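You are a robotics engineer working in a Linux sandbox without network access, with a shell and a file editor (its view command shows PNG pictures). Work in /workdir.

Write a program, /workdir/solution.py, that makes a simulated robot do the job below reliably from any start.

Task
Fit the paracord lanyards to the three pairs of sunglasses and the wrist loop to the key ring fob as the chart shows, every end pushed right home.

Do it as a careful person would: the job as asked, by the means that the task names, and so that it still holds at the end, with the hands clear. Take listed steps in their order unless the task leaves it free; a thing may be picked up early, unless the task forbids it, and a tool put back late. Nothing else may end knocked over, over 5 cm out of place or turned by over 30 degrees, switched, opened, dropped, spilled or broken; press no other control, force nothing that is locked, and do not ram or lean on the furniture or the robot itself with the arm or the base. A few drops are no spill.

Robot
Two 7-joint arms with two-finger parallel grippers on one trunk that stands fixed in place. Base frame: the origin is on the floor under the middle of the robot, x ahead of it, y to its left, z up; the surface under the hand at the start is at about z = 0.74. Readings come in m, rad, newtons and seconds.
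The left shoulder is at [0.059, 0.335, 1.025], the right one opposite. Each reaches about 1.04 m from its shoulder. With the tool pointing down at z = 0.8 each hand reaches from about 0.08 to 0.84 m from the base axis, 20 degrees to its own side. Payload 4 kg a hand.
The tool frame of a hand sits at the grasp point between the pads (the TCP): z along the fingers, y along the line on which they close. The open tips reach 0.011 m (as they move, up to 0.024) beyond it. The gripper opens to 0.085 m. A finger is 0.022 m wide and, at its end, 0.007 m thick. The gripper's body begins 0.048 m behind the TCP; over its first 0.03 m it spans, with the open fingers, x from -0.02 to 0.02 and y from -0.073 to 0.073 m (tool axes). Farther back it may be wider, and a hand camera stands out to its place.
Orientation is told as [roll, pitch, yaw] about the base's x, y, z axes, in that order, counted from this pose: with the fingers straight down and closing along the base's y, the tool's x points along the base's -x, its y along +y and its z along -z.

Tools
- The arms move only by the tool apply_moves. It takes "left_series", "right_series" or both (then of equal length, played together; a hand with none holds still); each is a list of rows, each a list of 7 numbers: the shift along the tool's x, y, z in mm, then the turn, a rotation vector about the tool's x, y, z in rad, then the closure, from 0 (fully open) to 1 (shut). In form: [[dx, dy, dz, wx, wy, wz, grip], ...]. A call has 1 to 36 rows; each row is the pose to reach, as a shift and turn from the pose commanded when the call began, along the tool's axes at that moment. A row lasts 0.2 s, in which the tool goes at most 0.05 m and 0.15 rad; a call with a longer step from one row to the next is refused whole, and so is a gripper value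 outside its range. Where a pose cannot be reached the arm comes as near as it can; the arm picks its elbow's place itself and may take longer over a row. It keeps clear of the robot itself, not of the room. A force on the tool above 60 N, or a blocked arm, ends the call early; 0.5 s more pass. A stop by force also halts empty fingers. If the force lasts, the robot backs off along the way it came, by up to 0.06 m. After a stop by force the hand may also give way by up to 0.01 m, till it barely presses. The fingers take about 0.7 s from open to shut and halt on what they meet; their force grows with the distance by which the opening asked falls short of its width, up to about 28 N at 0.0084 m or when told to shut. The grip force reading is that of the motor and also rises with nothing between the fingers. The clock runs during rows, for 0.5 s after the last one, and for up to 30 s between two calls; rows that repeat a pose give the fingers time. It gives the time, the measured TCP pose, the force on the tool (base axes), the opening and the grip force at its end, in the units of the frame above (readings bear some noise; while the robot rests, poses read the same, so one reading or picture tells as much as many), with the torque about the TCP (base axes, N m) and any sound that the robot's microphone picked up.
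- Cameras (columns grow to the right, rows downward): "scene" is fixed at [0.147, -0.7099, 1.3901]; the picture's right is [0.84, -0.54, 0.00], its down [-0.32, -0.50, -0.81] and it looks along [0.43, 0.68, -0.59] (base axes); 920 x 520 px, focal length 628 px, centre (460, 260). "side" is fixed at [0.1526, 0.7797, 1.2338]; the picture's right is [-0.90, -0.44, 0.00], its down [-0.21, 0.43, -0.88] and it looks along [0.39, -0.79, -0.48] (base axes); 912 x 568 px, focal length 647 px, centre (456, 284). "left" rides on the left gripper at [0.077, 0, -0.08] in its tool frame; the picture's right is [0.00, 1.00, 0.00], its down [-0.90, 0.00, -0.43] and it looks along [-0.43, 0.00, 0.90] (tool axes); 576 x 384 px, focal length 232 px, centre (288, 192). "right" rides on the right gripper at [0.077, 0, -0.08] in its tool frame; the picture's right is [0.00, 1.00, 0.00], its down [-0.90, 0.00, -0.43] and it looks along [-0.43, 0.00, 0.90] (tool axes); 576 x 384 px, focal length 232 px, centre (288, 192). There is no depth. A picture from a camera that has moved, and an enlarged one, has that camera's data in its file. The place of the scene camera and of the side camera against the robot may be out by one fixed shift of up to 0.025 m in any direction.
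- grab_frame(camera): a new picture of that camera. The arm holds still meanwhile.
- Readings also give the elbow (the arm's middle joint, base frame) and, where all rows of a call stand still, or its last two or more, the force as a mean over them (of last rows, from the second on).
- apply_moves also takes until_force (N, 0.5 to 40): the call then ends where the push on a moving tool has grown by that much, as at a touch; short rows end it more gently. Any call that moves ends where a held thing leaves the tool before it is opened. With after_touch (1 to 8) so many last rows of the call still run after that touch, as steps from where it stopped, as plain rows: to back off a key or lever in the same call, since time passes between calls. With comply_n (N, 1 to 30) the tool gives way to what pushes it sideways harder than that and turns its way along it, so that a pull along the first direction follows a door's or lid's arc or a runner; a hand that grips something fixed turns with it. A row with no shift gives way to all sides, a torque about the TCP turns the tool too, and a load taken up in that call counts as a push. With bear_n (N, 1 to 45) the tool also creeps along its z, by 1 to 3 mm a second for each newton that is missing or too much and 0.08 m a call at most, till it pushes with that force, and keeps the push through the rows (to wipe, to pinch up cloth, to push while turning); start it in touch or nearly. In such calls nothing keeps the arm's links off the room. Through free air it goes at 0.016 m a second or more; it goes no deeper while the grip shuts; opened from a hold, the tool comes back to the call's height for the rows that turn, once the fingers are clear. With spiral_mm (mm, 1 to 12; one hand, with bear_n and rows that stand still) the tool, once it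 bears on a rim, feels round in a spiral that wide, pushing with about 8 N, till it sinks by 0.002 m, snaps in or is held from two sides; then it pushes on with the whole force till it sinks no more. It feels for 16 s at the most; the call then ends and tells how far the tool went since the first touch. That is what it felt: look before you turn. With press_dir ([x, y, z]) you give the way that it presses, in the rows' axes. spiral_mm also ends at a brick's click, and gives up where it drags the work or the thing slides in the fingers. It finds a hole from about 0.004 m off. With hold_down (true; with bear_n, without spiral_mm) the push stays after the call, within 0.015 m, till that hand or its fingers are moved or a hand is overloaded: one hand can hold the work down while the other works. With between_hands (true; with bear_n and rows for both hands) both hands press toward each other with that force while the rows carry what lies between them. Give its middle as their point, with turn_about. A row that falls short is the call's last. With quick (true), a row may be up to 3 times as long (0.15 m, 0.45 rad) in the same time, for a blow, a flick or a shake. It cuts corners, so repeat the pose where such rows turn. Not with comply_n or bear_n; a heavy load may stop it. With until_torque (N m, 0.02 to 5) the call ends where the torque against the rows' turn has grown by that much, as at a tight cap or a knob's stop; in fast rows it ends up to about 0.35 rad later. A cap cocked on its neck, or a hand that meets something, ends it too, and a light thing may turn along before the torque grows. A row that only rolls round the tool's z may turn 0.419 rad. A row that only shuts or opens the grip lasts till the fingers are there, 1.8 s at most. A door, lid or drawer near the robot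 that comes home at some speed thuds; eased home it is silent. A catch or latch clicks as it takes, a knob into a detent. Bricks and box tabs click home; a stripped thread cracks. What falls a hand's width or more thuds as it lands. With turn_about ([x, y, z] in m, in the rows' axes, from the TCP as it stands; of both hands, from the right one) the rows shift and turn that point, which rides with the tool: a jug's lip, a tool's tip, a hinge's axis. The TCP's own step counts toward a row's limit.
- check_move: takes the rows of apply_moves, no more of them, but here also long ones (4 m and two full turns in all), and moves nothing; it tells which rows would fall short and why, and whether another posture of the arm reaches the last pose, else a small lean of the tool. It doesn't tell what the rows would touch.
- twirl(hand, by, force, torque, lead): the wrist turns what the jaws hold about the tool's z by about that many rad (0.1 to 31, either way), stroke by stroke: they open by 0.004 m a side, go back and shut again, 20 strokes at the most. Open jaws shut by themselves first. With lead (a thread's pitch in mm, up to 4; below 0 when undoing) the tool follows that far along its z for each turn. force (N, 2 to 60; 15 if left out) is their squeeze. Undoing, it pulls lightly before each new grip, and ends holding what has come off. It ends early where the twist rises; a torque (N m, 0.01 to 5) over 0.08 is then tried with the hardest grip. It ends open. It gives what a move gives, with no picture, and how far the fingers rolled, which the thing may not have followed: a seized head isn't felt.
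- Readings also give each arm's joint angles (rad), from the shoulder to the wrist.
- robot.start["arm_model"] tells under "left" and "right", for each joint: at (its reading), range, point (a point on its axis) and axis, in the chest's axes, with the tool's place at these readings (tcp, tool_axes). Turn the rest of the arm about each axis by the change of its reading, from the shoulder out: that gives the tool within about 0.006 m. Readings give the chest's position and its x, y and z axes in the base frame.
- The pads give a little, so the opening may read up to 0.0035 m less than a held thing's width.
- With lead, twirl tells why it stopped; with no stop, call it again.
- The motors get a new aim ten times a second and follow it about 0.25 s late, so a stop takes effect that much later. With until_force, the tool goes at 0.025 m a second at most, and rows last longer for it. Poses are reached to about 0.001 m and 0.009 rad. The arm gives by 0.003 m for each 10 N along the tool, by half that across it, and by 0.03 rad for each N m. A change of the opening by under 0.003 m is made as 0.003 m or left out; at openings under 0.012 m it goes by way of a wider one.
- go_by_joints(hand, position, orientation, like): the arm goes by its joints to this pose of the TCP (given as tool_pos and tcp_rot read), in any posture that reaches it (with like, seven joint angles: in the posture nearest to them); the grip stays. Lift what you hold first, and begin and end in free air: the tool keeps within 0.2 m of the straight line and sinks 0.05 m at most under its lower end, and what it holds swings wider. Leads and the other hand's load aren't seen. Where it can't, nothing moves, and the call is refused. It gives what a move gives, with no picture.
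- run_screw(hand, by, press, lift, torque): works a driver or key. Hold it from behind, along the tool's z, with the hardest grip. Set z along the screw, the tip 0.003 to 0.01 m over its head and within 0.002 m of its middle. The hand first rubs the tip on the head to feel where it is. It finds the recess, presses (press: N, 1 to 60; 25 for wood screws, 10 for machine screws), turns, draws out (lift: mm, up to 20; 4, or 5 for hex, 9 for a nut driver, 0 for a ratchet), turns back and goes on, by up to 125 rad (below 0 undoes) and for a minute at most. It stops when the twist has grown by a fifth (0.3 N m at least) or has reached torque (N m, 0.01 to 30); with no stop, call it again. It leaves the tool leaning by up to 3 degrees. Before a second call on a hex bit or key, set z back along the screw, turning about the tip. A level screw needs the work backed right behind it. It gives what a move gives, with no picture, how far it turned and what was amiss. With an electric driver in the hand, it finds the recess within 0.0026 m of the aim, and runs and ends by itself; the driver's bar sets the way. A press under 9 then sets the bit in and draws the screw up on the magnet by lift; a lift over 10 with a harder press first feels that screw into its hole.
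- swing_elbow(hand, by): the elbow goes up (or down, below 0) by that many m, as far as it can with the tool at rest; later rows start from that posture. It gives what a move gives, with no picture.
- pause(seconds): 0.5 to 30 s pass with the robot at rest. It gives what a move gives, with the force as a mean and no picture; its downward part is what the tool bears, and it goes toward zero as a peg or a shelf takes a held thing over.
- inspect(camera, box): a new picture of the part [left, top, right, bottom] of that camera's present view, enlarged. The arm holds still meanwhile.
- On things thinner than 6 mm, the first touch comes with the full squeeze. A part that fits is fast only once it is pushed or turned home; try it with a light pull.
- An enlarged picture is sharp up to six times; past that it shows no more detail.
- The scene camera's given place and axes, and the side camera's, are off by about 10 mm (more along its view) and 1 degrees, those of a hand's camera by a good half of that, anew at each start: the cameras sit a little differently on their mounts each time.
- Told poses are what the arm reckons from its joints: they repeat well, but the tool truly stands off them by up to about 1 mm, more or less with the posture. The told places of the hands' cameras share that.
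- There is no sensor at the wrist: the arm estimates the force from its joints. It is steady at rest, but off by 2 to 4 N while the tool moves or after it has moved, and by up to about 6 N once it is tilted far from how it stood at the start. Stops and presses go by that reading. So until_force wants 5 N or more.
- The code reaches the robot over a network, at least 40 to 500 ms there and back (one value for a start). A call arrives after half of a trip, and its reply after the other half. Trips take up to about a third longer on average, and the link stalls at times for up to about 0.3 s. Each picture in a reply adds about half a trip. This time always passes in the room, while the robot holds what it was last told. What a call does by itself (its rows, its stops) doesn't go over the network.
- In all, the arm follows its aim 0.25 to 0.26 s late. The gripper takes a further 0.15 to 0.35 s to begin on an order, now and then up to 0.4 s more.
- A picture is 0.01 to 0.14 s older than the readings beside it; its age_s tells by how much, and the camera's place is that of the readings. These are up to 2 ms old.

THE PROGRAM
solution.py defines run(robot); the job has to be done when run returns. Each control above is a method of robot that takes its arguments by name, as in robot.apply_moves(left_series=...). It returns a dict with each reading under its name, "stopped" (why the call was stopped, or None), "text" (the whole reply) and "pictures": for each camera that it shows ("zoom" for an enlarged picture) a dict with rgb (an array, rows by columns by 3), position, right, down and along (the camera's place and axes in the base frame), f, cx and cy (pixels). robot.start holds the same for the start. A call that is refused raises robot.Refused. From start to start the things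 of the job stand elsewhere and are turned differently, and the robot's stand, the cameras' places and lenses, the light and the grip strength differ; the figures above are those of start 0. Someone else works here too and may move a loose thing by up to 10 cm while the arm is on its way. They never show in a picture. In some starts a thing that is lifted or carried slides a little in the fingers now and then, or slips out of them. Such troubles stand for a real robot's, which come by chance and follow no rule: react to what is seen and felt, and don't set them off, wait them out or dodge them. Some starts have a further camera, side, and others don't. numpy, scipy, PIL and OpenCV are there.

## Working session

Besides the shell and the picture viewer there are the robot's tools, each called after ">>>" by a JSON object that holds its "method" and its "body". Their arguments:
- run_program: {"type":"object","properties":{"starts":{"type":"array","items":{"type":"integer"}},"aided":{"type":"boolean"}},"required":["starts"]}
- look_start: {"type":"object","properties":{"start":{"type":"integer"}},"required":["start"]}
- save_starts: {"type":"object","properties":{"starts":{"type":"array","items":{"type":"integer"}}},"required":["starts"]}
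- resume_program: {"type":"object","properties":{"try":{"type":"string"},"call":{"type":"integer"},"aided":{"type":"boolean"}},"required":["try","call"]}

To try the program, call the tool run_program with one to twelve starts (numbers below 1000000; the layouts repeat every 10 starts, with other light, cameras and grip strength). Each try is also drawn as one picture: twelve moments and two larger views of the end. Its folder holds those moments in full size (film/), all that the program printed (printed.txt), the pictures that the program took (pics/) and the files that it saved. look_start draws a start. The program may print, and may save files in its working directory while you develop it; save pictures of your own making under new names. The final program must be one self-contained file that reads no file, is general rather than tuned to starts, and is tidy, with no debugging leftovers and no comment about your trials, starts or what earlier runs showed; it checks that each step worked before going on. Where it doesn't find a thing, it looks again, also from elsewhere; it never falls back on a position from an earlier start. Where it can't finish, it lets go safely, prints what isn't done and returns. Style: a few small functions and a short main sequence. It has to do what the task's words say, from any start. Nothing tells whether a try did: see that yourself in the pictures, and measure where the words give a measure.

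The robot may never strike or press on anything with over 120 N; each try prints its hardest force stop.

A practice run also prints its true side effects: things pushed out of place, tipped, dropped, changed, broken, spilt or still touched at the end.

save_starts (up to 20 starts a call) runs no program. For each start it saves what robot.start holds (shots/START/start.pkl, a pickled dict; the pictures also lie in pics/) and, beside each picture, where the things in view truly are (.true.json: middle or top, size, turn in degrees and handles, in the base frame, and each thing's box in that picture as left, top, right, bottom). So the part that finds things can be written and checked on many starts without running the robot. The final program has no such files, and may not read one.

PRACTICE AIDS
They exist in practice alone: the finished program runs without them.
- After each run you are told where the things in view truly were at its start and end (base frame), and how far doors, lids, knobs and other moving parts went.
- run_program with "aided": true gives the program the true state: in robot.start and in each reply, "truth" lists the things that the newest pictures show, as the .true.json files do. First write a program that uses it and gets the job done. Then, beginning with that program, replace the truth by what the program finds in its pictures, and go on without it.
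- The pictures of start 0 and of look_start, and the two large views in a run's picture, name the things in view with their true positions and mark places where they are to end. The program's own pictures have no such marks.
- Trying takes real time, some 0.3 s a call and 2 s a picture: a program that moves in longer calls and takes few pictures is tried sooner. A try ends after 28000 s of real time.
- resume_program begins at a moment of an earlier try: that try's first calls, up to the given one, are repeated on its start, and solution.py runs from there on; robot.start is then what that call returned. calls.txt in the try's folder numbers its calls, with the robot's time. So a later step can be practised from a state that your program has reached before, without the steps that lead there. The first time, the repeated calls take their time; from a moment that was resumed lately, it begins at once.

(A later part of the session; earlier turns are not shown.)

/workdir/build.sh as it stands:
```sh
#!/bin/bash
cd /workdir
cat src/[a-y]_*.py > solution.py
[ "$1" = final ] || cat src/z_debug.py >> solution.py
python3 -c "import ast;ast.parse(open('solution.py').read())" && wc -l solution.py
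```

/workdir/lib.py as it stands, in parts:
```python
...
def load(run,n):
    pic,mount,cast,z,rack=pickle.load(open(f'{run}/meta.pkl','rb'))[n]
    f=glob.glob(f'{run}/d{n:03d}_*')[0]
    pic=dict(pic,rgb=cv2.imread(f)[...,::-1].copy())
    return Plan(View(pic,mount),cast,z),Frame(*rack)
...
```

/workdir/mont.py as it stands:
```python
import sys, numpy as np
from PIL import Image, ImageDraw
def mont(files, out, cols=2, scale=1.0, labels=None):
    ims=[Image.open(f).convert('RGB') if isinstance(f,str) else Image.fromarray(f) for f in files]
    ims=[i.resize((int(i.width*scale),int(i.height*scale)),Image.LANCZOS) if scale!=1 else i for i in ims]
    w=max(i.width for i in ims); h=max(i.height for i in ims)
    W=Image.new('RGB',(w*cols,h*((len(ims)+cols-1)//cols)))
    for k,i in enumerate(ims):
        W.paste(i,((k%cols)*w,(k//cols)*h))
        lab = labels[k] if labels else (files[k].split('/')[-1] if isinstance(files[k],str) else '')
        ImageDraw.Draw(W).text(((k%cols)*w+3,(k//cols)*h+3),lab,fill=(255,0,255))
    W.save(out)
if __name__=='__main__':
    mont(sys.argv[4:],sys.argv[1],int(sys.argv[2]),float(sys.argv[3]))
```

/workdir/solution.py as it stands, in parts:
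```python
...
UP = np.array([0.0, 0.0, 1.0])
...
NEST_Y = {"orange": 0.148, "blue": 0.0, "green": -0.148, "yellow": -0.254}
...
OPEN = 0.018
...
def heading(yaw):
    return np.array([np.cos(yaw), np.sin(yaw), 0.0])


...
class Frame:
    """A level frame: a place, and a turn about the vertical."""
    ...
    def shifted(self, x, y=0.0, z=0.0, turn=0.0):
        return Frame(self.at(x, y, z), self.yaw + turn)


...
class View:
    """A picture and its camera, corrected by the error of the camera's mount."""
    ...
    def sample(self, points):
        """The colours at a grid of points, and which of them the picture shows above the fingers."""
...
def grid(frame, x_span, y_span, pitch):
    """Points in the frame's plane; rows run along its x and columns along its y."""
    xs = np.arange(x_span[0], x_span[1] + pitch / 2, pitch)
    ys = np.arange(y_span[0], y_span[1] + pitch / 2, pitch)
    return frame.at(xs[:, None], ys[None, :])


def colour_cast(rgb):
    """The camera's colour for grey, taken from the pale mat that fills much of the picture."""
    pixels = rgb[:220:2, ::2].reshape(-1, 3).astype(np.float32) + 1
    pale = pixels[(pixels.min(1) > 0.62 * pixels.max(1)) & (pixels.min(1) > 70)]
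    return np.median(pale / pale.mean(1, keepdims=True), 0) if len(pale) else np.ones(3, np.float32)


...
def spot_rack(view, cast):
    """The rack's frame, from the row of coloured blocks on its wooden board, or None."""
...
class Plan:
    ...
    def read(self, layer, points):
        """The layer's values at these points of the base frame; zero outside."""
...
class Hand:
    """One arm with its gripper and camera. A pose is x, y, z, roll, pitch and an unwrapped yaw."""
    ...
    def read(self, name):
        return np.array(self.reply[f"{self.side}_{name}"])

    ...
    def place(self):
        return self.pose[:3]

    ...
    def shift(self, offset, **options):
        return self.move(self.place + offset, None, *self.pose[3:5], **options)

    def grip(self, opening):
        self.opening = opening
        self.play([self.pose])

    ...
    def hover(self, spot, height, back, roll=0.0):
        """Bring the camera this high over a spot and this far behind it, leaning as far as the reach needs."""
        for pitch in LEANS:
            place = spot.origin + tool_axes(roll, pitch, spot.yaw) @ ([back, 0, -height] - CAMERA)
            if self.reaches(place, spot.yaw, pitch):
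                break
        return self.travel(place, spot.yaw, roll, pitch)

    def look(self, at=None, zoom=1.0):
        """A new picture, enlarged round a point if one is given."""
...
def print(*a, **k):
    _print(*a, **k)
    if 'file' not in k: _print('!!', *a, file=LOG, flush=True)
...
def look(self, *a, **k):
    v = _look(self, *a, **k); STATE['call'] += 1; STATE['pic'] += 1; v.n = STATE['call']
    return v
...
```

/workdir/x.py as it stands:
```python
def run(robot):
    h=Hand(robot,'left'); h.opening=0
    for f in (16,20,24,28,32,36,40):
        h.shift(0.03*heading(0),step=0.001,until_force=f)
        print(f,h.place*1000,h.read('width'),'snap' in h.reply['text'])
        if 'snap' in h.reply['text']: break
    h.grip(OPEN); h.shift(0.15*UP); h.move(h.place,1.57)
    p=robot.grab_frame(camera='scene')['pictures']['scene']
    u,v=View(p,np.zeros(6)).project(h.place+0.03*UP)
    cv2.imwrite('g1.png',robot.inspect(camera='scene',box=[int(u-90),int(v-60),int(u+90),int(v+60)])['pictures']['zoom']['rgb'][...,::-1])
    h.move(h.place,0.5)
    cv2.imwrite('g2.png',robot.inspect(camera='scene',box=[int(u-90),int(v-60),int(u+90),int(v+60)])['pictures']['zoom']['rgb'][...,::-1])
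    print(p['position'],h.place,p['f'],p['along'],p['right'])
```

>>> {"method": "resume_program", "body": {"try": "012_start3", "call": 56}}

```text
start 3: the program crashed; ended at 96 s after 0 calls; force stops 0; side effects: blue cord r a is still touched; picture: runs/013_start3/film.png
truly, at the start (base frame, m): orange lanyard cord middle [0.601, 0.336, 0.743]; orange cord sleeve middle [0.749, 0.344, 0.746], turned -95.0 degrees; orange cord plug middle [0.452, 0.329, 0.746], turned -86.0 degrees; orange lanyard cord middle [0.502, 0.382, 0.743]; orange cord plug middle [0.353, 0.385, 0.746], turned -91.0 degrees; orange cord sleeve middle [0.652, 0.379, 0.746], turned -90.0 degrees; blue lanyard cord middle [0.536, 0.358, 0.744]; blue cord sleeve middle [0.658, 0.403, 0.749], turned 4.0 degrees; blue cord plug middle [0.389, 0.349, 0.746], turned -78.0 degrees; blue lanyard cord middle [0.538, 0.292, 0.743]; blue cord plug middle [0.389, 0.292, 0.746], turned -90.0 degrees; blue cord sleeve middle [0.688, 0.29, 0.746], turned -90.0 degrees; green lanyard cord middle [0.515, -0.248, 0.743]; green cord sleeve middle [0.665, -0.257, 0.746], turned -94.0 degrees; green cord plug middle [0.366, -0.237, 0.746], turned -94.0 degrees; green lanyard cord middle [0.641, -0.291, 0.743]
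truly, at the end (base frame, m): orange lanyard cord middle [0.601, 0.336, 0.743]; orange cord sleeve middle [0.749, 0.344, 0.746], turned -95.0 degrees; orange cord plug middle [0.452, 0.329, 0.746], turned -86.0 degrees; orange lanyard cord middle [0.502, 0.382, 0.743]; orange cord plug middle [0.353, 0.385, 0.746], turned -91.0 degrees; orange cord sleeve middle [0.652, 0.379, 0.746], turned -90.0 degrees; blue lanyard cord middle [0.536, 0.358, 0.744]; blue cord sleeve middle [0.658, 0.403, 0.749], turned 4.0 degrees; blue cord plug middle [0.389, 0.349, 0.746], turned -78.0 degrees; blue lanyard cord middle [0.395, 0.095, 0.745]; blue cord plug middle [0.456, 0.049, 0.759], turned 90.0 degrees; blue cord sleeve middle [0.404, 0.224, 0.746], turned -23.0 degrees; green lanyard cord middle [0.515, -0.248, 0.743]; green cord sleeve middle [0.665, -0.257, 0.746], turned -94.0 degrees; green cord plug middle [0.366, -0.237, 0.746], turned -94.0 degrees; green lanyard cord middle [0.641, -0.291, 0.743]
Traceback (most recent call last):
  File "solution.py", line 862, in run
    h=Hand(robot,'left'); h.opening=0
  File "solution.py", line 848, in hinit
    def hinit(self, *a): _hinit(self, *a); HANDS.append(self)
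                         ~~~~~~^^^^^^^^^^
  File "solution.py", line 387, in __init__
    self.first_picture, self.first_pose = robot.start["pictures"][side], self.pose.copy()
                                          ~~~~~~~~~~~~~~~~~~~~~~~^^^^^^
KeyError: 'left'
```

```bash
cd /workdir && sed -i "s/    h=Hand(robot,'left'); h.opening=0/    robot.start['pictures']=robot.grab_frame(camera='left')['pictures']; h=Hand(robot,'left'); h.opening=0/" x.py && ./build.sh && cat x.py >> solution.py; cat > t_rack3.py <<'E'
from lib import *
R={0:(0.477,0.015),1:(0.526,-0.088),2:(0.526,0.01),3:(0.4778,0.0635),4:(0.425,0.066),5:(0.62,-0.03),6:(0.575,0.062),7:(0.62,-0.03),8:(0.625,0.11),9:(0.528,-0.04)}
ims=[]
for r in sorted(glob.glob('runs/012*'))+sorted(glob.glob('runs/010*6')):
    for side in('left','right'):
        fs=sorted(glob.glob(f'{r}/pics/*_{side}.png')); cast=colour_cast(cv2.imread(fs[0])[...,::-1])
        f=fs[1]
        j=json.load(open(f[:-4]+'.json')); j={k:np.array(v) for k,v in j.items()}; j['rgb']=cv2.imread(f)[...,::-1].copy()
        v=View(j,np.zeros(6)); rack=spot_rack(v,cast) or Frame(np.array([*R[int(r[-1])],0.74]),0)
        hsv=lambda pts: np.median(cv2.cvtColor(v.sample(pts)[0]/cast/np.float32(255),cv2.COLOR_RGB2HSV).reshape(-1,3),0)*[1,100,100]
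        print(r[-1],side[0],(cast*100).round(),*[hsv(grid(rack.shifted(0.011,NEST_Y[c],0.028),(-.004,.004),(-.01,.01),.002)).round() for c in NEST_Y],hsv(grid(rack.shifted(0.06,0,0.012),(-.02,.02),(-.2,.2),.002)).round())
        if r[-1] in '46': ims.append(j['rgb'])
mont(ims,'v/m.png',cols=2)
E
python3 t_rack3.py
```

```text
860 solution.py
0 l [113. 101.  86.] [12. 67. 85.] [225.  55.  76.] [112.  42.  56.] [51. 78. 85.] [32. 45. 64.]
0 r [107. 103.  90.] [14. 71. 93.] [225.  59.  78.] [116.  33.  57.] [49. 62. 85.] [32. 44. 67.]
1 l [111. 103.  86.] [12. 63. 88.] [225.  66.  83.] [112.  52.  52.] [50. 89. 86.] [32. 47. 67.]
1 r [107. 104.  89.] [13. 71. 86.] [225.  68.  69.] [111.  43.  48.] [48. 77. 77.] [32. 46. 64.]
2 l [106. 102.  93.] [12. 77. 80.] [225.  59.  78.] [116.  34.  62.] [53. 65. 90.] [31. 41. 65.]
2 r [106. 101.  92.] [13. 77. 92.] [224.  65.  83.] [118.  39.  55.] [50. 55. 93.] [31. 41. 70.]
3 l [112. 102.  85.] [12. 69. 85.] [227.  57.  81.] [111.  40.  59.] [32. 47. 68.] [31. 46. 63.]
3 r [113. 101.  85.] [15. 80. 88.] [225.  64.  84.] [112.  30.  58.] [30. 44. 58.] [32. 46. 66.]
4 l [105. 103.  91.] [13. 45. 95.] [223.  54.  94.] [110.  50.  64.] [33. 50. 69.] [35. 38. 82.]
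4 r [107. 104.  89.] [15. 62. 93.] [221.  65.  95.] [112.  27.  77.] [32. 42. 77.] [35. 40. 83.]
6 l [110. 103.  87.] [13. 53. 89.] [224.  58.  97.] [111.  41.  70.] [33. 46. 78.] [34. 40. 83.]
6 r [105. 102.  93.] [14. 65. 84.] [223.  62.  83.] [112.  33.  61.] [33. 38. 68.] [34. 43. 70.]
```

>>> {"method": "resume_program", "body": {"try": "012_start3", "call": 56}}

```text
start 3: the program ran to its end; ended at 144 s after 15 calls; force stops 0; side effects: none; picture: runs/014_start3/film.png
truly, at the start (base frame, m): orange lanyard cord middle [0.601, 0.336, 0.743]; orange cord sleeve middle [0.749, 0.344, 0.746], turned -95.0 degrees; orange cord plug middle [0.452, 0.329, 0.746], turned -86.0 degrees; orange lanyard cord middle [0.502, 0.382, 0.743]; orange cord plug middle [0.353, 0.385, 0.746], turned -91.0 degrees; orange cord sleeve middle [0.652, 0.379, 0.746], turned -90.0 degrees; blue lanyard cord middle [0.536, 0.358, 0.744]; blue cord sleeve middle [0.658, 0.403, 0.749], turned 4.0 degrees; blue cord plug middle [0.389, 0.349, 0.746], turned -78.0 degrees; blue lanyard cord middle [0.538, 0.292, 0.743]; blue cord plug middle [0.389, 0.292, 0.746], turned -90.0 degrees; blue cord sleeve middle [0.688, 0.29, 0.746], turned -90.0 degrees; green lanyard cord middle [0.515, -0.248, 0.743]; green cord sleeve middle [0.665, -0.257, 0.746], turned -94.0 degrees; green cord plug middle [0.366, -0.237, 0.746], turned -94.0 degrees; green lanyard cord middle [0.641, -0.291, 0.743]
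truly, at the end (base frame, m): orange lanyard cord middle [0.601, 0.336, 0.743]; orange cord sleeve middle [0.749, 0.344, 0.746], turned -95.0 degrees; orange cord plug middle [0.452, 0.329, 0.746], turned -86.0 degrees; orange lanyard cord middle [0.502, 0.382, 0.743]; orange cord plug middle [0.353, 0.385, 0.746], turned -91.0 degrees; orange cord sleeve middle [0.652, 0.379, 0.746], turned -90.0 degrees; blue lanyard cord middle [0.536, 0.358, 0.744]; blue cord sleeve middle [0.658, 0.403, 0.749], turned 4.0 degrees; blue cord plug middle [0.389, 0.349, 0.746], turned -78.0 degrees; blue lanyard cord middle [0.397, 0.096, 0.745]; blue cord plug middle [0.466, 0.051, 0.759], turned 87.0 degrees; blue cord sleeve middle [0.404, 0.224, 0.746], turned -20.0 degrees; green lanyard cord middle [0.515, -0.248, 0.743]; green cord sleeve middle [0.665, -0.257, 0.746], turned -94.0 degrees; green cord plug middle [0.366, -0.237, 0.746], turned -94.0 degrees; green lanyard cord middle [0.641, -0.291, 0.743]
16 [456.5  49.7 780.8] 0.0118 False
20 [457.6  49.5 780.4] 0.0118 False
24 [461.9  49.4 778.2] 0.0118 False
28 [463.5  49.3 777.5] 0.0118 False
32 [465.8  49.4 777.3] 0.0118 False
36 [467.1  49.2 777.9] 0.0118 False
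40 [468.9  49.2 778.7] 0.0118 False
[0.7 0.6 1.6] [0.5 0.  0.9] 518.0 [-0.3 -0.5 -0.8] [-0.9  0.5  0. ]
```

```bash
cd /workdir && cat > x.py <<'E'
def run(robot):
    robot.start['pictures']={c:robot.grab_frame(camera=c)['pictures'][c] for c in('left','right')}
    h=Hand(robot,'left'); h.opening=0; r=Hand(robot,'right')
    r.rack=h.rack=Frame(np.array([0.4778,0.0635,0.74]),0.0)
    spot=r.rack.shifted(-0.012,-0.0125,0.025)
    r.hover(spot,0.27,0.0,1.05)
    ims=[]
    def shot():
        ims.append(r.look(spot.origin,6).rgb); ims.append(robot.inspect(camera='left',box=[240,216,336,280])['pictures']['zoom']['rgb'])
    shot()
    for f in (8,16,20):
        h.shift(0.03*heading(0),step=0.001,until_force=f)
        print(f,h.place*1000,h.read('tcp_rot')*1000,h.read('width'),'snap' in h.reply['text']); shot()
    cv2.imwrite('g.png',np.vstack([np.hstack(ims[k:k+2]) for k in range(0,8,2)])[...,::-1])
E
./build.sh && cat x.py >> solution.py
```

```text
860 solution.py
```

>>> {"method": "resume_program", "body": {"try": "012_start3", "call": 56}}

```text
start 3: the program ran to its end; ended at 112 s after 14 calls; force stops 0; side effects: blue cord r a is still touched; picture: runs/015_start3/film.png
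truly, at the start (base frame, m): orange lanyard cord middle [0.601, 0.336, 0.743]; orange cord sleeve middle [0.749, 0.344, 0.746], turned -95.0 degrees; orange cord plug middle [0.452, 0.329, 0.746], turned -86.0 degrees; orange lanyard cord middle [0.502, 0.382, 0.743]; orange cord plug middle [0.353, 0.385, 0.746], turned -91.0 degrees; orange cord sleeve middle [0.652, 0.379, 0.746], turned -90.0 degrees; blue lanyard cord middle [0.536, 0.358, 0.744]; blue cord sleeve middle [0.658, 0.403, 0.749], turned 4.0 degrees; blue cord plug middle [0.389, 0.349, 0.746], turned -78.0 degrees; blue lanyard cord middle [0.538, 0.292, 0.743]; blue cord plug middle [0.389, 0.292, 0.746], turned -90.0 degrees; blue cord sleeve middle [0.688, 0.29, 0.746], turned -90.0 degrees; green lanyard cord middle [0.515, -0.248, 0.743]; green cord sleeve middle [0.665, -0.257, 0.746], turned -94.0 degrees; green cord plug middle [0.366, -0.237, 0.746], turned -94.0 degrees; green lanyard cord middle [0.641, -0.291, 0.743]
truly, at the end (base frame, m): orange lanyard cord middle [0.601, 0.336, 0.743]; orange cord sleeve middle [0.749, 0.344, 0.746], turned -95.0 degrees; orange cord plug middle [0.452, 0.329, 0.746], turned -86.0 degrees; orange lanyard cord middle [0.502, 0.382, 0.743]; orange cord plug middle [0.353, 0.385, 0.746], turned -91.0 degrees; orange cord sleeve middle [0.652, 0.379, 0.746], turned -90.0 degrees; blue lanyard cord middle [0.536, 0.358, 0.744]; blue cord sleeve middle [0.658, 0.403, 0.749], turned 4.0 degrees; blue cord plug middle [0.389, 0.349, 0.746], turned -78.0 degrees; blue lanyard cord middle [0.398, 0.096, 0.745]; blue cord plug middle [0.471, 0.05, 0.759], turned 90.0 degrees; blue cord sleeve middle [0.404, 0.224, 0.746], turned -22.0 degrees; green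 lanyard cord middle [0.515, -0.248, 0.743]; green cord sleeve middle [0.665, -0.257, 0.746], turned -94.0 degrees; green cord plug middle [0.366, -0.237, 0.746], turned -94.0 degrees; green lanyard cord middle [0.641, -0.291, 0.743]
8 [453.1  49.6 781. ] [ 5. -2. -4.] 0.0118 False
16 [460.6  49.7 781.4] [ 4.  9. -7.] 0.0118 True
20 [464.2  49.5 780.7] [10. 23. -5.] 0.0118 False
```

```bash
cd /workdir && python3 mont.py v/m2.png 1 0.8 runs/015_start3/g.png
```

```text
(no output)
```

View /workdir/v/m2.png

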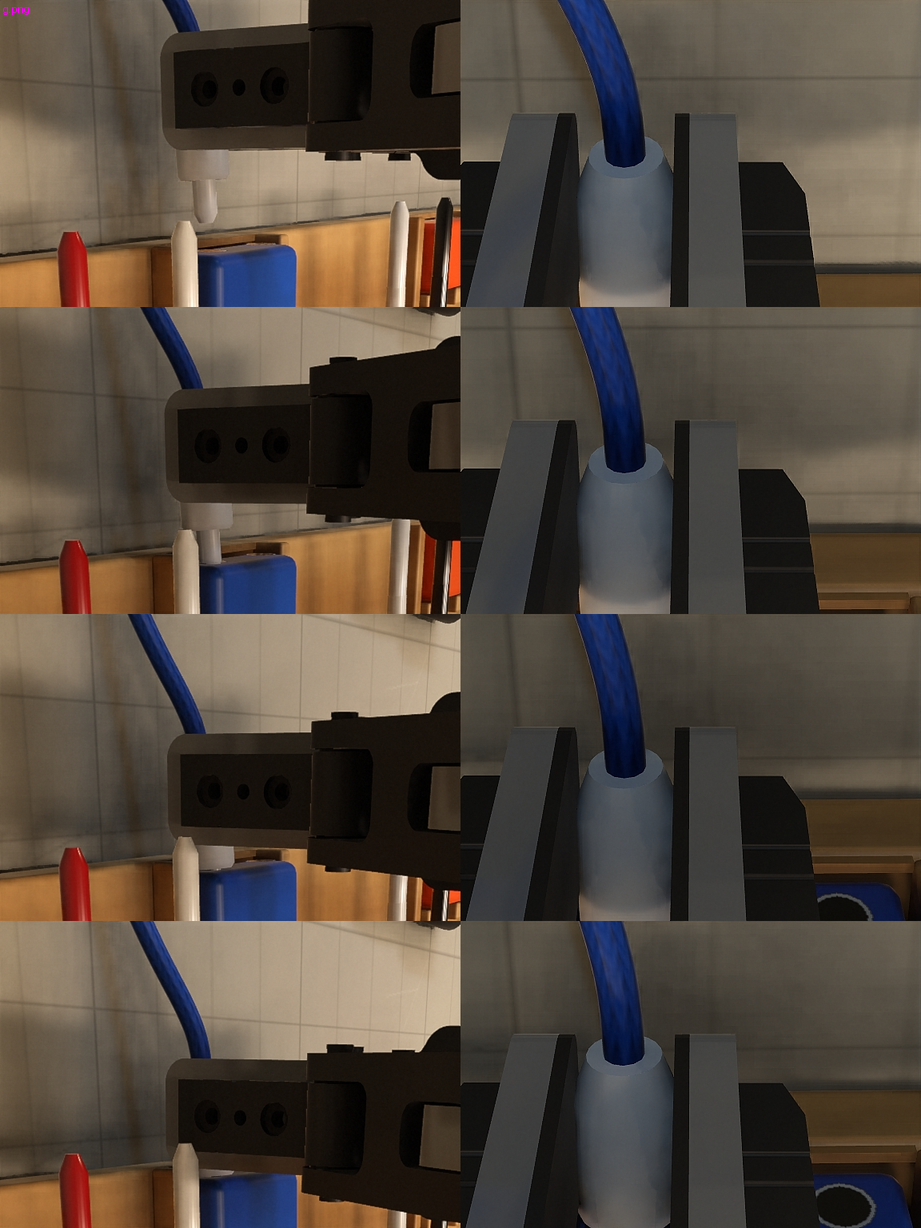

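```bash
cd /workdir && grep mount runs/012_start3/log.txt | sed -n 2p; cat > x.py <<'E'
def run(robot):
    robot.start['pictures']={c:robot.grab_frame(camera=c)['pictures'][c] for c in('left',)}
    h=Hand(robot,'left'); h.opening=0
    print(h.place*1000)
    h.shift((0.002 if h.place[0]>0.45 else 0.0028)*UP)
    print(h.place*1000)
    for f in (18,):
        h.shift(0.035*heading(0),step=0.001,until_force=f)
        print(f,h.place*1000,h.read('tcp_rot')*1000,h.read('width'),'snap' in h.reply['text'])
    h.grip(OPEN); h.shift(0.05*UP)
E
./build.sh && cat x.py >> solution.py
```

```text
mount [ 7.7 -8.6 -2.3  0.9 -3.1 -1.3] rack [476.   62.6 740.7] -0.16848075571234722
860 solution.py
```

>>> {"method": "resume_program", "body": {"try": "012_start3", "call": 57}}

```text
start 3: the program ran to its end; ended at 109 s after 5 calls; force stops 0; side effects: none; picture: runs/016_start3/film.png
truly, at the start (base frame, m): orange lanyard cord middle [0.601, 0.336, 0.743]; orange cord sleeve middle [0.749, 0.344, 0.746], turned -95.0 degrees; orange cord plug middle [0.452, 0.329, 0.746], turned -86.0 degrees; orange lanyard cord middle [0.502, 0.382, 0.743]; orange cord plug middle [0.353, 0.385, 0.746], turned -91.0 degrees; orange cord sleeve middle [0.652, 0.379, 0.746], turned -90.0 degrees; blue lanyard cord middle [0.536, 0.358, 0.744]; blue cord sleeve middle [0.658, 0.403, 0.749], turned 4.0 degrees; blue cord plug middle [0.389, 0.349, 0.746], turned -78.0 degrees; blue lanyard cord middle [0.538, 0.292, 0.743]; blue cord plug middle [0.389, 0.292, 0.746], turned -90.0 degrees; blue cord sleeve middle [0.688, 0.29, 0.746], turned -90.0 degrees; green lanyard cord middle [0.515, -0.248, 0.743]; green cord sleeve middle [0.665, -0.257, 0.746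], turned -94.0 degrees; green cord plug middle [0.366, -0.237, 0.746], turned -94.0 degrees; green lanyard cord middle [0.641, -0.291, 0.743]
truly, at the end (base frame, m): orange lanyard cord middle [0.601, 0.336, 0.743]; orange cord sleeve middle [0.749, 0.344, 0.746], turned -95.0 degrees; orange cord plug middle [0.452, 0.329, 0.746], turned -86.0 degrees; orange lanyard cord middle [0.502, 0.382, 0.743]; orange cord plug middle [0.353, 0.385, 0.746], turned -91.0 degrees; orange cord sleeve middle [0.652, 0.379, 0.746], turned -90.0 degrees; blue lanyard cord middle [0.536, 0.358, 0.744]; blue cord sleeve middle [0.658, 0.403, 0.749], turned 4.0 degrees; blue cord plug middle [0.389, 0.349, 0.746], turned -78.0 degrees; blue lanyard cord middle [0.392, 0.097, 0.743]; blue cord plug middle [0.455, 0.058, 0.746], turned 96.0 degrees; blue cord sleeve middle [0.404, 0.224, 0.746], turned -22.0 degrees; green lanyard cord middle [0.515, -0.248, 0.743]; green cord sleeve middle [0.665, -0.257, 0.746], turned -94.0 degrees; green cord plug middle [0.366, -0.237, 0.746], turned -94.0 degrees; green lanyard cord middle [0.641, -0.291, 0.743]
[457.5  49.6 778.5]
[457.6  49.6 780.6]
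18 [458.   49.7 780.3] [10. 38. -7.] 0.0118 False
```

>>> {"method": "resume_program", "body": {"try": "012_start3", "call": 56}}

```text
start 3: the program ran to its end; ended at 106 s after 5 calls; force stops 0; side effects: none; picture: runs/017_start3/film.png
truly, at the start (base frame, m): orange lanyard cord middle [0.601, 0.336, 0.743]; orange cord sleeve middle [0.749, 0.344, 0.746], turned -95.0 degrees; orange cord plug middle [0.452, 0.329, 0.746], turned -86.0 degrees; orange lanyard cord middle [0.502, 0.382, 0.743]; orange cord plug middle [0.353, 0.385, 0.746], turned -91.0 degrees; orange cord sleeve middle [0.652, 0.379, 0.746], turned -90.0 degrees; blue lanyard cord middle [0.536, 0.358, 0.744]; blue cord sleeve middle [0.658, 0.403, 0.749], turned 4.0 degrees; blue cord plug middle [0.389, 0.349, 0.746], turned -78.0 degrees; blue lanyard cord middle [0.538, 0.292, 0.743]; blue cord plug middle [0.389, 0.292, 0.746], turned -90.0 degrees; blue cord sleeve middle [0.688, 0.29, 0.746], turned -90.0 degrees; green lanyard cord middle [0.515, -0.248, 0.743]; green cord sleeve middle [0.665, -0.257, 0.746], turned -94.0 degrees; green cord plug middle [0.366, -0.237, 0.746], turned -94.0 degrees; green lanyard cord middle [0.641, -0.291, 0.743]
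truly, at the end (base frame, m): orange lanyard cord middle [0.601, 0.336, 0.743]; orange cord sleeve middle [0.749, 0.344, 0.746], turned -95.0 degrees; orange cord plug middle [0.452, 0.329, 0.746], turned -86.0 degrees; orange lanyard cord middle [0.502, 0.382, 0.743]; orange cord plug middle [0.353, 0.385, 0.746], turned -91.0 degrees; orange cord sleeve middle [0.652, 0.379, 0.746], turned -90.0 degrees; blue lanyard cord middle [0.536, 0.358, 0.744]; blue cord sleeve middle [0.658, 0.403, 0.749], turned 4.0 degrees; blue cord plug middle [0.389, 0.349, 0.746], turned -78.0 degrees; blue lanyard cord middle [0.398, 0.096, 0.745]; blue cord plug middle [0.471, 0.05, 0.76], turned 90.0 degrees; blue cord sleeve middle [0.404, 0.224, 0.746], turned -24.0 degrees; green lanyard cord middle [0.515, -0.248, 0.743]; green cord sleeve middle [0.665, -0.257, 0.746], turned -94.0 degrees; green cord plug middle [0.366, -0.237, 0.746], turned -94.0 degrees; green lanyard cord middle [0.641, -0.291, 0.743]
[444.3  49.2 780.7]
[444.5  49.2 784.1]
18 [460.6  49.5 782.3] [ 9.  8. -4.] 0.0118 True
```

```bash
cd /workdir && python3 mont.py v/m2.png 2 0.8 runs/014_start3/g1.png runs/014_start3/g2.png
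```

```text
(no output)
```

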